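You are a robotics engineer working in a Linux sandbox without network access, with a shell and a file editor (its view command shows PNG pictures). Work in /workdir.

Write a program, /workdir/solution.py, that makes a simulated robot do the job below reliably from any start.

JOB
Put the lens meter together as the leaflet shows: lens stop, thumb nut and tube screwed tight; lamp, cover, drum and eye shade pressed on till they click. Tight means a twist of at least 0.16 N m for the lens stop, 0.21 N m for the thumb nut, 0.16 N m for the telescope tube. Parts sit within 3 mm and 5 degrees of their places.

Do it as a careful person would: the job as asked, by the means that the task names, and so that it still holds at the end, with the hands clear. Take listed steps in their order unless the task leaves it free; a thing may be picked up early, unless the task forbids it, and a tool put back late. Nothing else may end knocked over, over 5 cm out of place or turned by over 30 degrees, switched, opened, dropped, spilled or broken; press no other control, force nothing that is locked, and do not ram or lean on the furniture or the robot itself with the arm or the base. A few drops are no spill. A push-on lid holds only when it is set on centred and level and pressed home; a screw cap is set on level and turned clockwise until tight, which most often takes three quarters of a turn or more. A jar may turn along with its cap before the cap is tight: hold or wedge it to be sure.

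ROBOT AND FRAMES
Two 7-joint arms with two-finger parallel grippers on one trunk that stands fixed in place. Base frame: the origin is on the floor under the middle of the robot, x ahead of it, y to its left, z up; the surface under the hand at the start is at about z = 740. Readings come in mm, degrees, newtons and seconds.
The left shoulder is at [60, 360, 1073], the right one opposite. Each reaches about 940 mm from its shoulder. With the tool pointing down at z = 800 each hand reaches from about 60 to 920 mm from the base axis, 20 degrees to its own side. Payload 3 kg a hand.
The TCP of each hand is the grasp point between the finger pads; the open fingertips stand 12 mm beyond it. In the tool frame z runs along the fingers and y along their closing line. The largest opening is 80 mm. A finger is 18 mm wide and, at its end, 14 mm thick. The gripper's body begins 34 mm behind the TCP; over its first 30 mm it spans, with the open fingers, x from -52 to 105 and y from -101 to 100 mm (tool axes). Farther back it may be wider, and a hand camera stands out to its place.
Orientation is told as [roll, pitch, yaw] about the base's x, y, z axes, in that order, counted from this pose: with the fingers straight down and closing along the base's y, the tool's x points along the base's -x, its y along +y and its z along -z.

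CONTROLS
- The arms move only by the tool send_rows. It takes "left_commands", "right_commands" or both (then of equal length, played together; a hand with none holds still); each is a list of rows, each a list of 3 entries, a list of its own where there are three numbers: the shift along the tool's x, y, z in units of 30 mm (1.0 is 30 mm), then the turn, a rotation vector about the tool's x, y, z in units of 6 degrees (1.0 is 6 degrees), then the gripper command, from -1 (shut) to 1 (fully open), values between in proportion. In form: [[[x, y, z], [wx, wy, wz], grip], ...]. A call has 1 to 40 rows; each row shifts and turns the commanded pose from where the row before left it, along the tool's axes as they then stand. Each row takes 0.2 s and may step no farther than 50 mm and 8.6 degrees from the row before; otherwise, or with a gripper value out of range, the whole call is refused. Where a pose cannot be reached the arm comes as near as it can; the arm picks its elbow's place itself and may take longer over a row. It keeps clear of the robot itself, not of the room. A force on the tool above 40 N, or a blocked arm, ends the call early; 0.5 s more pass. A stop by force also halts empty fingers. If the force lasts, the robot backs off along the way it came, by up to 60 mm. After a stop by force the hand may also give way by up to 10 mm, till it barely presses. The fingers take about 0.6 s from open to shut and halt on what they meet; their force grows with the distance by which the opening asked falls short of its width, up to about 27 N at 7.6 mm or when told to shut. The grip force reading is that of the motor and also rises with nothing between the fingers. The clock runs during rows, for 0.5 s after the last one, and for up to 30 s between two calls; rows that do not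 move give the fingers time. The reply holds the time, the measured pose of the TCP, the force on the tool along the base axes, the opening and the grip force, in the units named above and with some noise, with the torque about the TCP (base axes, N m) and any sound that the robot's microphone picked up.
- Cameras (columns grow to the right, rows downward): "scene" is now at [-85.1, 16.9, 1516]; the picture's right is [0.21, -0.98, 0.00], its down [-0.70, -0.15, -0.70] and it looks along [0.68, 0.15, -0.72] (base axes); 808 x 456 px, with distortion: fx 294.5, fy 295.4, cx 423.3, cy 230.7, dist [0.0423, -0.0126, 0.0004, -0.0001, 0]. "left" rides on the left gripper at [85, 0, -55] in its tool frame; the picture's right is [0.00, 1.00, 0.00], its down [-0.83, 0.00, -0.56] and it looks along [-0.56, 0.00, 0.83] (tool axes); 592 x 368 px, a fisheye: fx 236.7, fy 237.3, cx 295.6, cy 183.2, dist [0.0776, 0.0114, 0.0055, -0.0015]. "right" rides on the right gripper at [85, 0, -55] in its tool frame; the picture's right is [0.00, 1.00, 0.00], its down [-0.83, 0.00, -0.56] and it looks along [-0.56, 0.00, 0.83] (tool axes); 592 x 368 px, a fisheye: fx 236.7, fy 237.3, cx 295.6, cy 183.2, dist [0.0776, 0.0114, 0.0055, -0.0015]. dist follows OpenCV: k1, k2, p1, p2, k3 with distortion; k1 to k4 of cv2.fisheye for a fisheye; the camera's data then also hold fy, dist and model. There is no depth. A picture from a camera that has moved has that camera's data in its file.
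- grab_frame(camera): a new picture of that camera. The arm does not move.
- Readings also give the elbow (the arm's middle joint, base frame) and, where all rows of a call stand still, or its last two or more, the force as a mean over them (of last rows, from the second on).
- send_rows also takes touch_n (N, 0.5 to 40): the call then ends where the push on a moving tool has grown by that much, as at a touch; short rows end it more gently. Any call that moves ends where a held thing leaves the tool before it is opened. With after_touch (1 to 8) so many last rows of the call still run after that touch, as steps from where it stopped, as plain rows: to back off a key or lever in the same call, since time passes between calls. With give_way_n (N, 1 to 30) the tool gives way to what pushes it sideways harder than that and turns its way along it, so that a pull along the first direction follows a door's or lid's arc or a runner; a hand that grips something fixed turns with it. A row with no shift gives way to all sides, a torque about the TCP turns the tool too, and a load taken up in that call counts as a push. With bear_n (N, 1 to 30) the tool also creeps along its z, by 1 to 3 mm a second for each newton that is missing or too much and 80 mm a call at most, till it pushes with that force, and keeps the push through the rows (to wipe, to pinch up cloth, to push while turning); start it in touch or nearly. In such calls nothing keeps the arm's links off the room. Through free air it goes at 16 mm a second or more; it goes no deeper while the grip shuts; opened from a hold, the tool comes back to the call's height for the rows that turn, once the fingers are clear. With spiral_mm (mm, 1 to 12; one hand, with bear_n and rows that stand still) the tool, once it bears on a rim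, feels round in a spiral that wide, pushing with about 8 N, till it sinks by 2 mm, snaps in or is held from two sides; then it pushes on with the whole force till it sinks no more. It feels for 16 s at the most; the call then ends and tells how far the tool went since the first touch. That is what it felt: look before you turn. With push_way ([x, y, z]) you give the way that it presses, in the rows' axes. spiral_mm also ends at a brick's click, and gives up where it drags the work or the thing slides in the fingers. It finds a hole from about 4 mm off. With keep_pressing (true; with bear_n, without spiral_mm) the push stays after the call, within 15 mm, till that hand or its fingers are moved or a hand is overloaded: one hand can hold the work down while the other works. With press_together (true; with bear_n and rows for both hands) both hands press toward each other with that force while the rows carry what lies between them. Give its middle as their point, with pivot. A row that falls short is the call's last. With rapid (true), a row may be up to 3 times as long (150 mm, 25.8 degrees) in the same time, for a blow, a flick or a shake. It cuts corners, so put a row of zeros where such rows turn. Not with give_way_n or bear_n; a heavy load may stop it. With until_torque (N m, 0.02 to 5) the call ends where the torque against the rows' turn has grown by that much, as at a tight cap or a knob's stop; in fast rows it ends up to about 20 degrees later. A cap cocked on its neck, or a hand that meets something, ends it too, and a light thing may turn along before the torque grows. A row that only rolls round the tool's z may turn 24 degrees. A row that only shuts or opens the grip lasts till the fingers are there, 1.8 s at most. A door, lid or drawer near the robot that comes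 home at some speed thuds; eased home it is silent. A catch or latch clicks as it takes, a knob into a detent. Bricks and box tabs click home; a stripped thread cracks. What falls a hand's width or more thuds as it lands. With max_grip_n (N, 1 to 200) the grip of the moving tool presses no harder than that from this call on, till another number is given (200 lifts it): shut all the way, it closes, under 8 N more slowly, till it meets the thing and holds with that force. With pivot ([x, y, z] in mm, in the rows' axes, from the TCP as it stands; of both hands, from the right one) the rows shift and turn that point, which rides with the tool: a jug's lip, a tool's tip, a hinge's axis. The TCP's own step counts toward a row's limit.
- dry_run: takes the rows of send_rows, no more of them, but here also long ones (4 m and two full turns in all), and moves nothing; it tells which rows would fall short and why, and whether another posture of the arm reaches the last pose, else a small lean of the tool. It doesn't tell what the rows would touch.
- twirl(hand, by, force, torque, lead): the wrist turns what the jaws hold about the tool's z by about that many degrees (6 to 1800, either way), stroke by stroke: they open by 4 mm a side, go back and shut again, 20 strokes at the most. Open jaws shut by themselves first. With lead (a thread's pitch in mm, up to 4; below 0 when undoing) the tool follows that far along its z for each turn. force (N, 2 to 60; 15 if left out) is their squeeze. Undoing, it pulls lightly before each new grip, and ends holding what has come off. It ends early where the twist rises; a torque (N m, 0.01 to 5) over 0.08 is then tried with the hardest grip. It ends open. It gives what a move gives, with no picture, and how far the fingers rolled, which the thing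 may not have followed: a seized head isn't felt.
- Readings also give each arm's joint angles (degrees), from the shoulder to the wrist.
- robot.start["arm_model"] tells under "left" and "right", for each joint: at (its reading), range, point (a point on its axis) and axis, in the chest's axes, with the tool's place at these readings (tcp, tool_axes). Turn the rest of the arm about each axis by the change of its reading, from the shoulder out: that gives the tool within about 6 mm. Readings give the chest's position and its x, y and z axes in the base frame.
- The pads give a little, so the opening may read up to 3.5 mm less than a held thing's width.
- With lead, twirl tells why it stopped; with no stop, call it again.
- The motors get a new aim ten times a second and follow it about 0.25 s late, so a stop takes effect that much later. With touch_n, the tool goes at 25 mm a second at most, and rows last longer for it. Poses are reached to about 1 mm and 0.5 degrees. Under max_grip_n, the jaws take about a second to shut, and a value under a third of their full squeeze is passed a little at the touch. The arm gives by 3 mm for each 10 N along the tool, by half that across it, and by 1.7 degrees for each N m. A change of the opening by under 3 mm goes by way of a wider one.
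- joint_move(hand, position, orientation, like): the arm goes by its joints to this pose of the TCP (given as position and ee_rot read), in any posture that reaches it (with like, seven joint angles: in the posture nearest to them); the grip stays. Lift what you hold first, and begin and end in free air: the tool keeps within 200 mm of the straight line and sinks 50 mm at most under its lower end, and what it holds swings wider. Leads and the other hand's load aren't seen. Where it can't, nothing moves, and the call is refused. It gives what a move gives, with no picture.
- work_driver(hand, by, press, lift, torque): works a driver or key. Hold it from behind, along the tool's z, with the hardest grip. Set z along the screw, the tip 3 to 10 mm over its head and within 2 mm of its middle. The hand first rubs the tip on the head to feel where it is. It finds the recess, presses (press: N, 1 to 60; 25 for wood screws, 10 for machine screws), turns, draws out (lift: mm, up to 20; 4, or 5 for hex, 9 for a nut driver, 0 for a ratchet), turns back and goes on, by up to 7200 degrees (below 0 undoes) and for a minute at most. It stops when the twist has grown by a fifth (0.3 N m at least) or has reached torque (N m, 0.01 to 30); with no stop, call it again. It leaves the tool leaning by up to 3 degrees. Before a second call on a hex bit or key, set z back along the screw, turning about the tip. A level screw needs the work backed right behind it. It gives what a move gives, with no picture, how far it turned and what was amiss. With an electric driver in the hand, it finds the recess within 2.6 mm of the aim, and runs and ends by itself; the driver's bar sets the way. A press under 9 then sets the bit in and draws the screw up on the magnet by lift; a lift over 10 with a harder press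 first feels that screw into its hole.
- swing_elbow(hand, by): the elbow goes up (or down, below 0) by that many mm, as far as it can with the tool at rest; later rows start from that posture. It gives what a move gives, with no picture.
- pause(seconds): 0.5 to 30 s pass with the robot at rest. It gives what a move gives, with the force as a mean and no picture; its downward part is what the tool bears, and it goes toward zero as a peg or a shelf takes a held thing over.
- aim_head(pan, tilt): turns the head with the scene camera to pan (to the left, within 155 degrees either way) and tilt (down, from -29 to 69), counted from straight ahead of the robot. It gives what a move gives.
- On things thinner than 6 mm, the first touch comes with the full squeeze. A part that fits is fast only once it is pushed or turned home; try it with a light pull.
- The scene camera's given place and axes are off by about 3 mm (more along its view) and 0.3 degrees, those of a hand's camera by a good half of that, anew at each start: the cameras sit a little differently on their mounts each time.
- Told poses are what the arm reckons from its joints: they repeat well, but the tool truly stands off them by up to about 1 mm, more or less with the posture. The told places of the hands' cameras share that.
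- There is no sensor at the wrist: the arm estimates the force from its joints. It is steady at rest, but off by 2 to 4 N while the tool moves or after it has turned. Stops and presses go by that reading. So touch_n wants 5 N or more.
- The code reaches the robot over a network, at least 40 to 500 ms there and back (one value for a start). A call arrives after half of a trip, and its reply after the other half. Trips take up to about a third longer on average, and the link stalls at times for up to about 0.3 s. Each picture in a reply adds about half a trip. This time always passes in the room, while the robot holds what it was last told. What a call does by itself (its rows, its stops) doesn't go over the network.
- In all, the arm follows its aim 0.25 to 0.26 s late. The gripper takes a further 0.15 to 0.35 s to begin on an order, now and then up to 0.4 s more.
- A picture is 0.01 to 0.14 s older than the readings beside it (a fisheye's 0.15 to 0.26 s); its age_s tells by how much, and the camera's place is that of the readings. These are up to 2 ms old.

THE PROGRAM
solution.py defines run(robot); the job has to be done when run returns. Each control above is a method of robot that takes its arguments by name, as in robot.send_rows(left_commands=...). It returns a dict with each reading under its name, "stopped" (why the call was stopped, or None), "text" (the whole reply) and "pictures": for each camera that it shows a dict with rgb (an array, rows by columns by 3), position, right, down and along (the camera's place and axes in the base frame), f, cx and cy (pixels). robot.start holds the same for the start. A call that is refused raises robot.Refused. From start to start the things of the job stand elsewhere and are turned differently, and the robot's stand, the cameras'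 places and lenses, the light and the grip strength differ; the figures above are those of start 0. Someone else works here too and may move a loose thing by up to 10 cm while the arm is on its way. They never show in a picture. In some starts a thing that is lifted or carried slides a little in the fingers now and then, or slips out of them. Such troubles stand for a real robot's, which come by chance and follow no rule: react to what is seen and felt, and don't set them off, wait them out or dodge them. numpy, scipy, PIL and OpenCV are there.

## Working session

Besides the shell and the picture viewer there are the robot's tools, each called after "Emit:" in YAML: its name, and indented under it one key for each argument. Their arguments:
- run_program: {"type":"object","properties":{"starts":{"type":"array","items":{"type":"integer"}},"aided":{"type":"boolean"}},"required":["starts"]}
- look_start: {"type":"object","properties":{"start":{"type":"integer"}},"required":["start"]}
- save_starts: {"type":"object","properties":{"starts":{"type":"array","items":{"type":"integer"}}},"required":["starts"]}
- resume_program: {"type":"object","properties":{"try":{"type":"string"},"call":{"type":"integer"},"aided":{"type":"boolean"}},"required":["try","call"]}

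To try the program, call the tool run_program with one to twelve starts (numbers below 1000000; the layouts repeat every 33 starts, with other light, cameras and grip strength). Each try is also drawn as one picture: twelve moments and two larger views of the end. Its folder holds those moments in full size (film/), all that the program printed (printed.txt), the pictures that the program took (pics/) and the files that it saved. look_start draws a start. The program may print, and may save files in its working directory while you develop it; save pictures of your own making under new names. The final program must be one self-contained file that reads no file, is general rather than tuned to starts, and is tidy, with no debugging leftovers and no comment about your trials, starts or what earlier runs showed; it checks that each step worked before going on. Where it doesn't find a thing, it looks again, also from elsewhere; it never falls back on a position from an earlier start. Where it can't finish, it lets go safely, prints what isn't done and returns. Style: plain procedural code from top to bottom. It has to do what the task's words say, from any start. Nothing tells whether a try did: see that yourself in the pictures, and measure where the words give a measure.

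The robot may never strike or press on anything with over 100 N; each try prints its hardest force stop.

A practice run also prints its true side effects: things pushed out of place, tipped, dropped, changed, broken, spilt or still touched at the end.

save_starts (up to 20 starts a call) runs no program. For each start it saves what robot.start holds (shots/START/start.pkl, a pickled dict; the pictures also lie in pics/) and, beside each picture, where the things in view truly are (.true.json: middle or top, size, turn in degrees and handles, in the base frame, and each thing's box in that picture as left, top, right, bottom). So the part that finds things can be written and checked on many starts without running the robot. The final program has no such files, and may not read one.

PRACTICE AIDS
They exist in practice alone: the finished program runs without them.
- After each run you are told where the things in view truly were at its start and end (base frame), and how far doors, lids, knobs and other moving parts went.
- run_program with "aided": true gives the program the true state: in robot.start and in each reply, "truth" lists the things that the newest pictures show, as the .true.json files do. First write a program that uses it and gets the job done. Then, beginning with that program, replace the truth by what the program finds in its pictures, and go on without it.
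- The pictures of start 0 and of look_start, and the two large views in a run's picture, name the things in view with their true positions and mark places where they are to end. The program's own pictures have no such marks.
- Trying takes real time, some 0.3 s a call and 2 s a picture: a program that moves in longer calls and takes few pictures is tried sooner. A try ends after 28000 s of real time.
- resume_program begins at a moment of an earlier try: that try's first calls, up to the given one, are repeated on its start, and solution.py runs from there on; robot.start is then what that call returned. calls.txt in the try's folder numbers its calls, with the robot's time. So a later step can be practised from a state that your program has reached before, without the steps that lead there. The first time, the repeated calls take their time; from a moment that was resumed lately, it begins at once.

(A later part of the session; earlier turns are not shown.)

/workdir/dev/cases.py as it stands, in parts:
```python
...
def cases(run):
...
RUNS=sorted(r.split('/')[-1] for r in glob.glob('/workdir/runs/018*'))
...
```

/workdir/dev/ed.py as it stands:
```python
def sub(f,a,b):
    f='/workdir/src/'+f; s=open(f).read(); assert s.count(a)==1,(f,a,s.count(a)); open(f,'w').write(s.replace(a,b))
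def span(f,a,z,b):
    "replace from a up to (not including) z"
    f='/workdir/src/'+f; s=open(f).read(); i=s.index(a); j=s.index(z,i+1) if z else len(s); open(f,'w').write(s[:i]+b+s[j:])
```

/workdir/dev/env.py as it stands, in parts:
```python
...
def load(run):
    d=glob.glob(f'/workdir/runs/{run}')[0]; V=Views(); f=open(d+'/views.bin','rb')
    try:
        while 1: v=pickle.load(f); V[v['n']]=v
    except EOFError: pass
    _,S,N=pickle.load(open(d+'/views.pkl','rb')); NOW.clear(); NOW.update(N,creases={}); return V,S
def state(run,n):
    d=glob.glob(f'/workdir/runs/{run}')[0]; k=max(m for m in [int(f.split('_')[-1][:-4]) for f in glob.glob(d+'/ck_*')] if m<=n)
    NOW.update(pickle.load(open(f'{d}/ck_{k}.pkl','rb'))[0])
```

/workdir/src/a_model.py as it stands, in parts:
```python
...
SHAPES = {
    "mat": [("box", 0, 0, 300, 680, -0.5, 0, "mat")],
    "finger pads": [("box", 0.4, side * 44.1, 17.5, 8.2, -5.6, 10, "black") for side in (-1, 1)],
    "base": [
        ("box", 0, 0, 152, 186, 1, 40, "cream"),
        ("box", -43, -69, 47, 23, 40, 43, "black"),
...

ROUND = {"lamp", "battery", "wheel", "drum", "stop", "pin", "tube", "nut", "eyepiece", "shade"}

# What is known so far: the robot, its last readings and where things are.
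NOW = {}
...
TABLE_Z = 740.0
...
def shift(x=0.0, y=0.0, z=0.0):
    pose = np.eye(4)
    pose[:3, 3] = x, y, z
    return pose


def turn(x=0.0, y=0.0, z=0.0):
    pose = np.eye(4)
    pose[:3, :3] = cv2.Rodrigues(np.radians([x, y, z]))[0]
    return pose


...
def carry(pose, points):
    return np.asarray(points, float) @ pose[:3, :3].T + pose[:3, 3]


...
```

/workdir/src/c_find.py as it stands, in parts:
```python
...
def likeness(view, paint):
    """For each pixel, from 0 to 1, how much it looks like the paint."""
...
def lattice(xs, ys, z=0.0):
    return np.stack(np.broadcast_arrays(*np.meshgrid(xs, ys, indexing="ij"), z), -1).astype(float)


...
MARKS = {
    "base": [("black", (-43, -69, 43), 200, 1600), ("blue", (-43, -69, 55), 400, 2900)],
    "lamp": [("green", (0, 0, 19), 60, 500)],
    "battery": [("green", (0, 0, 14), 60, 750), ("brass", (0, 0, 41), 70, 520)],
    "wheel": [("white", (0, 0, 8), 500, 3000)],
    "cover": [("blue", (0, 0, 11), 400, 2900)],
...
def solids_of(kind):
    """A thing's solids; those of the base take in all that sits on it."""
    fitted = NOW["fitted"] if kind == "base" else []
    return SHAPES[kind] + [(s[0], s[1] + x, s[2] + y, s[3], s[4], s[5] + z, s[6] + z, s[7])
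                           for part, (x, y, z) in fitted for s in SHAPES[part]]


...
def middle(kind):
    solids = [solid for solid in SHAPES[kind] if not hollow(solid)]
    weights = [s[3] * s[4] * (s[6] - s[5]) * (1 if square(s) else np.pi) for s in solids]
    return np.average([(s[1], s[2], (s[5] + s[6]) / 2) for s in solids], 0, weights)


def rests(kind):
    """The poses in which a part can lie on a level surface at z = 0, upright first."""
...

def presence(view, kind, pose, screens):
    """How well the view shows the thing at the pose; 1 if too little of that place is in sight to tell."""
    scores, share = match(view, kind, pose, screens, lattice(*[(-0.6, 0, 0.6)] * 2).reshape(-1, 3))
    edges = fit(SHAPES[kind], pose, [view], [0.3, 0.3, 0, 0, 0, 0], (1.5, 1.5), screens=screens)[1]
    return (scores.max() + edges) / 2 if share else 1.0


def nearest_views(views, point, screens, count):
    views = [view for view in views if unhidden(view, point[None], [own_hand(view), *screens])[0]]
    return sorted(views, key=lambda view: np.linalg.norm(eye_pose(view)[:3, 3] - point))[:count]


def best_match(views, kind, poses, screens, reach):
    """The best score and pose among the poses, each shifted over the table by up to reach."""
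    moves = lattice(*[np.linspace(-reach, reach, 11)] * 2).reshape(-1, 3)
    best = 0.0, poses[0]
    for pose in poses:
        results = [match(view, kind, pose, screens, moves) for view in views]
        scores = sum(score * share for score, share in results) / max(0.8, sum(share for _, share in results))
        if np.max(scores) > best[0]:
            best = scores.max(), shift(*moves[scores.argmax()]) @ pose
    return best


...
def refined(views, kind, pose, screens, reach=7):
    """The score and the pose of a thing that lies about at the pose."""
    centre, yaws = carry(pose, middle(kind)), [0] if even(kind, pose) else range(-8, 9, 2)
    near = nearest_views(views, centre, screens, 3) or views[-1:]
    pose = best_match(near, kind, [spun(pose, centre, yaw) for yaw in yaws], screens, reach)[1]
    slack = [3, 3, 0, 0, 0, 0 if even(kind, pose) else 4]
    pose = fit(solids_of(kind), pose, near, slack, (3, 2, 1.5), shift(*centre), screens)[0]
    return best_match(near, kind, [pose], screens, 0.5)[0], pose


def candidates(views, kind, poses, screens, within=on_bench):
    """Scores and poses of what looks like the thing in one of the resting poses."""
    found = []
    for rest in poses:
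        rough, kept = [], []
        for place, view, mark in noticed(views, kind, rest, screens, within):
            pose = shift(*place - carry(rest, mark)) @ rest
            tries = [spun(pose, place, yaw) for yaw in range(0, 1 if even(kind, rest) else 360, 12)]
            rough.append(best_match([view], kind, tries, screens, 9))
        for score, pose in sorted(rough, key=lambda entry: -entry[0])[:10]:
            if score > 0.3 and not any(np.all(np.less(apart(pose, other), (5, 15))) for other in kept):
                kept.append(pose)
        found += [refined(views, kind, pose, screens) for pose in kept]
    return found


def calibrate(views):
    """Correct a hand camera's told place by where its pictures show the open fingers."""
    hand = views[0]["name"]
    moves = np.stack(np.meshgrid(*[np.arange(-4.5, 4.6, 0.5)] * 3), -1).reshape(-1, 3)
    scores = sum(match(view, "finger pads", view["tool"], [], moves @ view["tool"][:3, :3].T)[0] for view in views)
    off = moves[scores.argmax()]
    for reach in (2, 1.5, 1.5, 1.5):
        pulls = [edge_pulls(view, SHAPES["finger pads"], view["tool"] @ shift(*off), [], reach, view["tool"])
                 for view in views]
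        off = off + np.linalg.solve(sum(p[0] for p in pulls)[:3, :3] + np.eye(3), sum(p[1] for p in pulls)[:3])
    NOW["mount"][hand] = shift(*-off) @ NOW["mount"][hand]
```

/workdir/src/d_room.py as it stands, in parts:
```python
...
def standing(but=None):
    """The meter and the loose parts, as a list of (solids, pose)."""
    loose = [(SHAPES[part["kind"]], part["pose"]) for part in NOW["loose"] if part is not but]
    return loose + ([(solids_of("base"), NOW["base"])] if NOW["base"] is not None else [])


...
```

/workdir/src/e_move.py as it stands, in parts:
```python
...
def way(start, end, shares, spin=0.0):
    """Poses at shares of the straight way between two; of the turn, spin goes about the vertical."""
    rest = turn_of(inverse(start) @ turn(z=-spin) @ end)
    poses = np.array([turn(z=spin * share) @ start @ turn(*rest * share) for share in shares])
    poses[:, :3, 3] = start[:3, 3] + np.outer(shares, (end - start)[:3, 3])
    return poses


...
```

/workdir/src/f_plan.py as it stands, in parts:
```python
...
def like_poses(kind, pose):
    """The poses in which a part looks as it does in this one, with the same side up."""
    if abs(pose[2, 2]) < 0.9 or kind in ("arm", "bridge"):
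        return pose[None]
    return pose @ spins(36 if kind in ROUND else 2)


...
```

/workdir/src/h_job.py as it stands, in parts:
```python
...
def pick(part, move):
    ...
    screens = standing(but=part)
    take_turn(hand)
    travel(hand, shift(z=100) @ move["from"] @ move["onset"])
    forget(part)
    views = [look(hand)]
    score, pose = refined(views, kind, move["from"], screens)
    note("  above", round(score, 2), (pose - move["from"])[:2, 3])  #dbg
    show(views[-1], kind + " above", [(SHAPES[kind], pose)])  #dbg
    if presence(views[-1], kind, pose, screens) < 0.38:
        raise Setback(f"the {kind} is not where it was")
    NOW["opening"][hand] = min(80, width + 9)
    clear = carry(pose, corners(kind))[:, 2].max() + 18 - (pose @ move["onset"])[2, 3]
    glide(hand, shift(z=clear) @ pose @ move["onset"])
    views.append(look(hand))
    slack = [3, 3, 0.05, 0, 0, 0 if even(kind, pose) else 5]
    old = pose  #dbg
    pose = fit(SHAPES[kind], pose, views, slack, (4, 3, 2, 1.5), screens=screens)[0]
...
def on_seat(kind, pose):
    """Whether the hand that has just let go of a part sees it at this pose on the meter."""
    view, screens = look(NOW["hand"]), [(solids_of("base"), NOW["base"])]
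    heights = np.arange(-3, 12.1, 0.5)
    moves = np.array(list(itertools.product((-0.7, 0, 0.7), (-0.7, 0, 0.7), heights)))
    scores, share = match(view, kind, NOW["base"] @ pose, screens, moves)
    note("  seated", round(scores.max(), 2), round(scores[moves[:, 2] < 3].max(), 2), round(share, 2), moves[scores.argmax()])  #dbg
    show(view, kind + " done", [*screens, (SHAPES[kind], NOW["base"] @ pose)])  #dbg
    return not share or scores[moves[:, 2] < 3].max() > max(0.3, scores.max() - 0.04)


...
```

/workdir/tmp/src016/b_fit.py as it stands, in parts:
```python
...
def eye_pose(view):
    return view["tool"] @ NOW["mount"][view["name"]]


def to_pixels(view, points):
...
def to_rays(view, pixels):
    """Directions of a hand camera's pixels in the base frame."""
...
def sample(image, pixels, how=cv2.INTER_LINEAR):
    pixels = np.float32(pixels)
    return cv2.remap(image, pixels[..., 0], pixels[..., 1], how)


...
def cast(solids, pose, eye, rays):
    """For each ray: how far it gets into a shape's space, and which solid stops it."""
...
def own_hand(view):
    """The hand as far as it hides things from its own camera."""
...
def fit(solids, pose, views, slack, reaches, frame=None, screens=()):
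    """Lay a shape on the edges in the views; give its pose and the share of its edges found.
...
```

View /workdir/tmp/a.png

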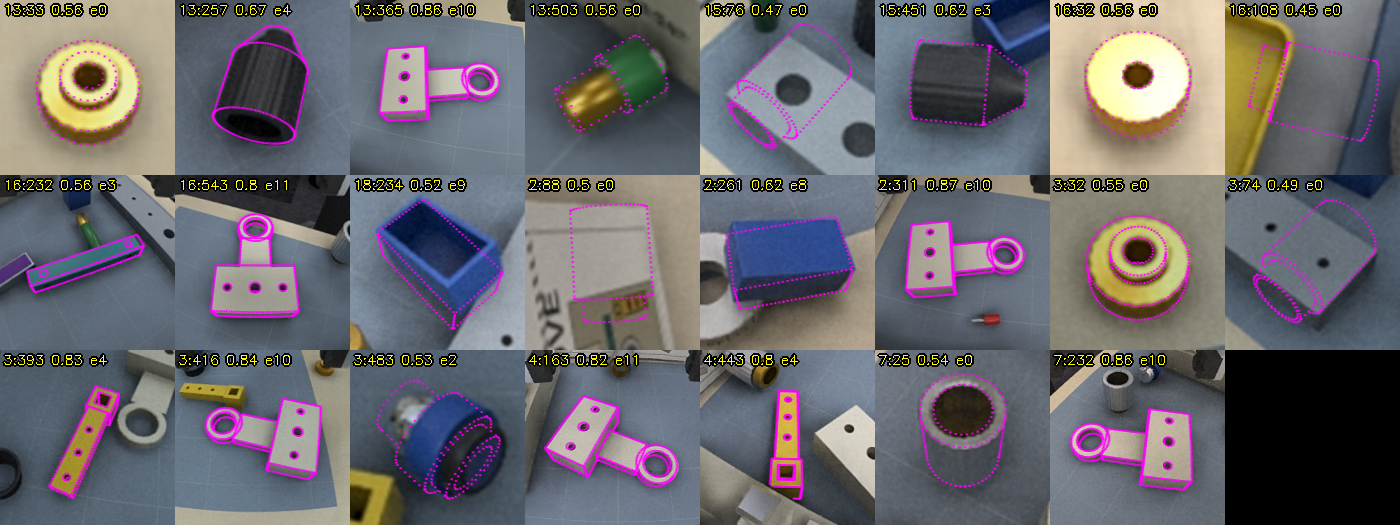

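```bash
cd /workdir/dev; python - <<'E'
from ed import *
span('c_find.py','def presence','def nearest_views','''def presence(views, kind, pose, screens):
    """How well the views show the thing at the pose, by its colours and by how exactly its edges lie."""
    edges = fit(solids_of(kind), pose, views, [0.3, 0.3, 0, 0, 0, 0], (1.5, 1.5), screens=screens)[1]
    return (best_match(views, kind, [pose], screens, spread(0.6, 3))[0] + edges) / 2


''')
sub('c_find.py','''def best_match(views, kind, poses, screens, reach):
    """The best score and pose among the poses, each shifted over the table by up to reach."""
    moves = lattice(*[np.linspace(-reach, reach, 11)] * 2).reshape(-1, 3)
''','''def spread(reach, count=11, heights=(0,)):
    """Shifts by up to reach along x and y, at each of the heights."""
    return np.array(list(itertools.product(*[np.linspace(-reach, reach, count)] * 2, heights)))


def best_match(views, kind, poses, screens, moves):
    """The best score and pose among the poses, each shifted by each of the moves."""
''')
sub('c_find.py','for yaw in yaws], screens, reach)[1]','for yaw in yaws], screens, spread(reach))[1]')
sub('c_find.py','screens, 0.5)[0], pose','screens, spread(0.5, 5))[0], pose')
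sub('c_find.py','tries, screens, 9))','tries, screens, spread(9)))')
sub('c_find.py','moves = np.stack(np.meshgrid(*[np.arange(-4.5, 4.6, 0.5)] * 3), -1).reshape(-1, 3)','moves = spread(4.5, 19, np.linspace(-4.5, 4.5, 19))')
sub('c_find.py','def calibrate(','''def crossings(views, kind, screens, within):
    """Places, at any height, where two views show a patch that could be a mark of the thing; each with its mark."""
    found = []
    for (paint, mark, least, most), view, level in itertools.product(MARKS[kind], views, (0.4, 0.7)):
        _, _, sizes, centres = cv2.connectedComponentsWithStats(np.uint8(likeness(view, paint) > level))
        eye, rays = eye_pose(view)[:3, 3], to_rays(view, centres)
        depths = (TABLE_Z + np.arange(3, 170, 1.5) - eye[2]) / np.minimum(rays[:, 2:], -0.1)
        places, areas = eye + rays[:, None] * depths[..., None], sizes[:, 4:] * (depths / view["f"]) ** 2
        known = np.min([cast(solids, pose, eye, rays)[0] for solids, pose in [own_hand(view), *screens]], 0)
        support = sum(sample(cv2.GaussianBlur(likeness(other, paint), (0, 0), 0.6 * np.sqrt(least)),
                             to_pixels(other, places)) for other in views if other is not view)
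        support = support * (areas > 0.6 * least) * (areas < most) * (depths < known[:, None] - 4)
        for row, weights in zip(places, support):
            if weights.max() > 0.35 and within(row[weights.argmax()]):
                found.append((weights.max(), np.average(row, 0, weights > 0.85 * weights.max()), mark))
    groups = []
    for _, place, mark in sorted(found, key=lambda entry: -entry[0]):
        near = [places for places, other in groups if other == mark and np.linalg.norm(place - places[0]) < 14]
        if near:
            near[0].append(place)
        else:
            groups.append(([place], mark))
    return [(np.median(places, 0), mark) for places, mark in sorted(groups, key=lambda group: -len(group[0]))[:3]]


def attitudes(kind):
    """Turns that between them come within about 15 degrees of any in which a thing may lie."""
    rolls = [0] if kind in ROUND else np.arange(0, 360 if kind in LOPSIDED else 180, 22.5)
    return [turn(z=yaw) @ turn(y=tilt) @ turn(z=roll) for tilt in np.arange(0, 181, 22.5) for roll in rolls
            for yaw in np.linspace(0, 360, int(16 * np.sin(np.radians(tilt))) + 2)[1:]]


def tumbled(views, kind, screens, within):
    """Poses of what looks like the thing, lying at any height and in any way."""
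    found, moves = [], spread(6, 5, np.linspace(-6, 6, 5))
    for place, mark in crossings(views, kind, screens, within):
        poses = [shift(*place) @ attitude @ shift(*np.negative(mark)) for attitude in attitudes(kind)]
        for some, count in ((nearest_views(views, place, screens, 1), len(poses) // 4), (views, 12)):
            rough = [best_match(some, kind, [pose], screens, moves) for pose in poses]
            order = np.argsort([-score for score, _ in rough])[:count]
            poses = [poses[i] for i in order]
        for pose in [rough[i][1] for i in order if rough[i][0] > 0.2]:
            for reaches in (9, 7, 5, 4), (5, 4, 3, 2, 1.5):
                frame = shift(*carry(pose, middle(kind)))
                pose = fit(SHAPES[kind], pose, views, [4, 4, 4, 12, 12, 12], reaches, frame, screens)[0]
            found.append(pose @ turn(z=np.degrees(np.arctan2(-pose[2, 1], -pose[2, 0])) * (kind in ROUND)))
    return found


def calibrate(''')
sub('a_model.py','"eyepiece", "shade"}\n','"eyepiece", "shade"}\nLOPSIDED = {"arm", "bridge"}\n')
sub('f_plan.py','kind in ("arm", "bridge")','kind in LOPSIDED')
s=open('/workdir/src/h_job.py').read().replace('presence(views[-1],','presence(views[-1:],').replace('presence(view,','presence([view],')
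s=s.replace('''    heights = np.arange(-3, 12.1, 0.5)
    moves = np.array(list(itertools.product((-0.7, 0, 0.7), (-0.7, 0, 0.7), heights)))
''','''    moves = spread(0.7, 3, np.arange(-3, 12.1, 0.5))
''')
open('/workdir/src/h_job.py','w').write(s)
E
cat > u1.py <<'E'
from cases import *
ALL=pickle.load(open('/workdir/tmp/cases.pkl','rb')); part=int(sys.argv[1]); out=[]
for r in RUNS[part::2]:
    V,S=load(r)
    for c in [c for c in ALL if c['run']==r]:
        state(r,c['n']); NOW['loose']=[p for p in NOW['loose'] if not p.get('fake')]
        vs=[V[n] for n in c['views']]; k=c['kind']; pt=c['points'][-1]; sc=standing(); w=lambda q:np.linalg.norm((q-pt)[:2])<70
        t=time.time(); A=[(presence(vs,k,P,sc),s,P) for s,P in candidates(vs,k,[shift(z=TABLE_Z)@x for x in rests(k)],sc,w)]; t1=time.time()-t
        t=time.time(); cr=crossings(vs,k,sc,w); B=[(presence(vs,k,P,sc),best_match(vs,k,[P],sc,spread(.6,3))[0],P) for P in tumbled(vs,k,sc,w)]
        out.append(dict(c,A=sorted(A,key=lambda e:-e[0]),B=sorted(B,key=lambda e:-e[0]),cr=cr,t=(t1,time.time()-t)))
        pickle.dump(out,open(f'/workdir/tmp/u1_{part}.pkl','wb'))
E
export OMP_NUM_THREADS=1; (timeout 560 python u1.py 0 & timeout 560 python u1.py 1; wait); python - <<'E'
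import pickle
R=sum([pickle.load(open(f'/workdir/tmp/u1_{p}.pkl','rb')) for p in (0,1)],[])
print(len(R)); print(' | '.join(f"{c['kind']} {c['A'][0][0] if c['A'] else 0:.2f} {c['B'][0][0] if c['B'] else 0:.2f} {len(c['cr'])} {c['t'][0]:.0f}s {c['t'][1]:.0f}s" for c in R))
E
```

```text
62
shade 0.77 0.77 3 3s 11s | tube 0.57 0.41 3 3s 13s | pin 0.67 0.68 1 2s 4s | cover 0.70 0.78 1 10s 15s | pin 0.75 0.75 1 3s 4s | pad 0.00 0.80 1 0s 14s | battery 0.64 0.68 3 2s 11s | battery 0.70 0.73 3 2s 11s | stop 0.45 0.60 3 2s 12s | arm 0.87 0.87 2 7s 49s | wheel 0.00 0.88 3 0s 12s | eyepiece 0.68 0.69 2 3s 8s | pin 0.72 0.73 1 1s 3s | drum 0.80 0.83 1 1s 3s | bridge 0.76 0.81 3 43s 82s | table 0.79 0.89 2 8s 25s | lamp 0.67 0.77 2 1s 6s | nut 0.66 0.76 3 2s 9s | tube 0.37 0.33 3 5s 11s | shade 0.59 0.66 3 1s 12s | lamp 0.55 0.59 3 3s 11s | arm 0.84 0.87 2 10s 53s | eyepiece 0.00 0.73 1 0s 4s | wheel 0.74 0.83 1 2s 4s | table 0.83 0.72 1 8s 13s | cover 0.75 0.80 1 9s 12s | battery 0.66 0.72 3 2s 10s | pin 0.00 0.71 1 0s 3s | nut 0.66 0.69 3 4s 13s | shade 0.80 0.82 3 1s 13s | tube 0.59 0.63 3 3s 14s | pin 0.75 0.76 1 3s 4s | pin 0.00 0.76 1 0s 4s | pin 0.00 0.82 3 0s 11s | battery 0.65 0.71 3 2s 11s | stop 0.59 0.72 3 2s 11s | arm 0.85 0.86 1 6s 24s | battery 0.69 0.74 3 2s 10s | bridge 0.78 0.80 3 23s 77s | cover 0.74 0.78 1 9s 12s | wheel 0.78 0.86 3 2s 9s | drum 0.79 0.86 1 2s 3s | table 0.30 0.76 2 4s 25s | lamp 0.53 0.69 3 1s 7s | pad 0.70 0.73 1 6s 11s | nut 0.72 0.72 3 2s 11s | shade 0.79 0.80 3 2s 13s | tube 0.34 0.29 3 3s 12s | cover 0.65 0.79 1 7s 13s | pin 0.62 0.76 2 1s 6s | lamp 0.00 0.64 1 0s 4s | table 0.62 0.85 1 8s 14s | stop 0.00 0.79 3 0s 11s | wheel 0.58 0.77 3 2s 11s | pin 0.00 0.66 1 0s 3s | pin 0.75 0.78 1 2s 3s | drum 0.74 0.91 1 2s 4s | battery 0.54 0.63 3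 2s 10s | arm 0.88 0.88 1 7s 25s | battery 0.57 0.66 3 2s 10s | eyepiece 0.69 0.73 1 2s 4s | pad 0.00 0.82 1 0s 12s
```

```bash
cd /workdir && wc -l src/*.py dev/*.py
```

```text
Stop: lead 2mm, rests at z58.5, home z53 after ~1050deg; 12N grip slips at ~0.27Nm. Table OK at first go. Fingertip press 6N gave 'snap' on cover.
Planner NONE cases (hand body vs base/leaflet): 5,6,11,12,18,20,22,25,29 arm; 8,14 pad; 10 cover; 11 drum; 21 battery/table; 24,25,29 pin; 29,30 table; 25 eyepiece (dev/t8.py S.. ; dev/t11.py S:kind draws). Ideas: shallow grips, skewed grips, roll, push, move base.
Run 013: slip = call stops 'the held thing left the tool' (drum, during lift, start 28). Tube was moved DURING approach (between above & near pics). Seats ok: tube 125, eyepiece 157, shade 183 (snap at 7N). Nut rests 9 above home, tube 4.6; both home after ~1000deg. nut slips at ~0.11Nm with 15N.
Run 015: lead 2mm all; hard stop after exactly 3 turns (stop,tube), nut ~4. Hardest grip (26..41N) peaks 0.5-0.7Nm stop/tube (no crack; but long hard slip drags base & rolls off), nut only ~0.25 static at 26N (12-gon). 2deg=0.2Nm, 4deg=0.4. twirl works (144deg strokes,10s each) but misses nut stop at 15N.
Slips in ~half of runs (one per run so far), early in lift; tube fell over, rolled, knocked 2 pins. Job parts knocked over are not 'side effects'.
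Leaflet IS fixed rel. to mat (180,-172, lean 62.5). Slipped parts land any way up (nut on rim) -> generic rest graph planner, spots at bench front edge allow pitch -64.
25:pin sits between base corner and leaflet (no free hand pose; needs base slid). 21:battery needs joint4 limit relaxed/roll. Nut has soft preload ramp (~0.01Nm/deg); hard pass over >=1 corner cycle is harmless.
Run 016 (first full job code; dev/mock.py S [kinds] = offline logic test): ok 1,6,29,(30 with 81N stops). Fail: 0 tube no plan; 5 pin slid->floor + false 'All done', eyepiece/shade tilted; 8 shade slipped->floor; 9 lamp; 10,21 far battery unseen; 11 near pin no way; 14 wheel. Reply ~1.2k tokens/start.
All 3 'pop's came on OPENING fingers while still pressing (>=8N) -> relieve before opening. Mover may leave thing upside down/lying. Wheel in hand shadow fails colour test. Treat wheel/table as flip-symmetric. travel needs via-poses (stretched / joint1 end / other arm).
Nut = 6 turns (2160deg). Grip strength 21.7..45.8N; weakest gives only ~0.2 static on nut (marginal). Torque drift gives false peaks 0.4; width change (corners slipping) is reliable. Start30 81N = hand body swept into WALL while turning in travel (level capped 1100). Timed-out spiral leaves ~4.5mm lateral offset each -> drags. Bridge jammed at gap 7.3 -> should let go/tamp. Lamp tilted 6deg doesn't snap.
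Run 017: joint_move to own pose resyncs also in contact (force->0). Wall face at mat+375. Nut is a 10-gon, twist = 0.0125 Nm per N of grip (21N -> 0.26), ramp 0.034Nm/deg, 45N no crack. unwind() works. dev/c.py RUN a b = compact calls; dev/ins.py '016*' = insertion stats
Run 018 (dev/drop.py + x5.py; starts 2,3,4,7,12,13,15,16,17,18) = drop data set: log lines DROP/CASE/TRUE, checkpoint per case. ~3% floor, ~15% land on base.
   182 src/a_model.py
   233 src/b_fit.py
   324 src/c_find.py
   174 src/d_room.py
   203 src/e_move.py
   213 src/f_plan.py
   187 src/g_survey.py
   359 src/h_job.py
    20 dev/build.py
     5 dev/c.py
    25 dev/cases.py
    62 dev/debug.py
    19 dev/drop.py
     5 dev/ed.py
    56 dev/env.py
     7 dev/f2.py
    30 dev/f3.py
    28 dev/f4.py
    20 dev/fitbase.py
    38 dev/fitparts.py
   111 dev/geo.py
    11 dev/ins.py
    47 dev/lib0.py
    19 dev/mkcases.py
    64 dev/mock.py
    34 dev/mv0.py
    18 dev/n1.py
    21 dev/p1.py
     9 dev/q.py
     9 dev/show.py
     6 dev/sl.py
    13 dev/t1.py
    25 dev/t10.py
    17 dev/t11.py
    19 dev/t12.py
    19 dev/t13.py
    25 dev/t2.py
    49 dev/t3.py
    17 dev/t4.py
    16 dev/t5.py
    18 dev/t6.py
    18 dev/t7.py
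    11 dev/t8.py
    20 dev/t9.py
    11 dev/u1.py
    18 dev/v.py
    45 dev/x1.py
    20 dev/x2.py
    39 dev/x3.py
    50 dev/x4.py
    35 dev/x5.py
  3024 total
```

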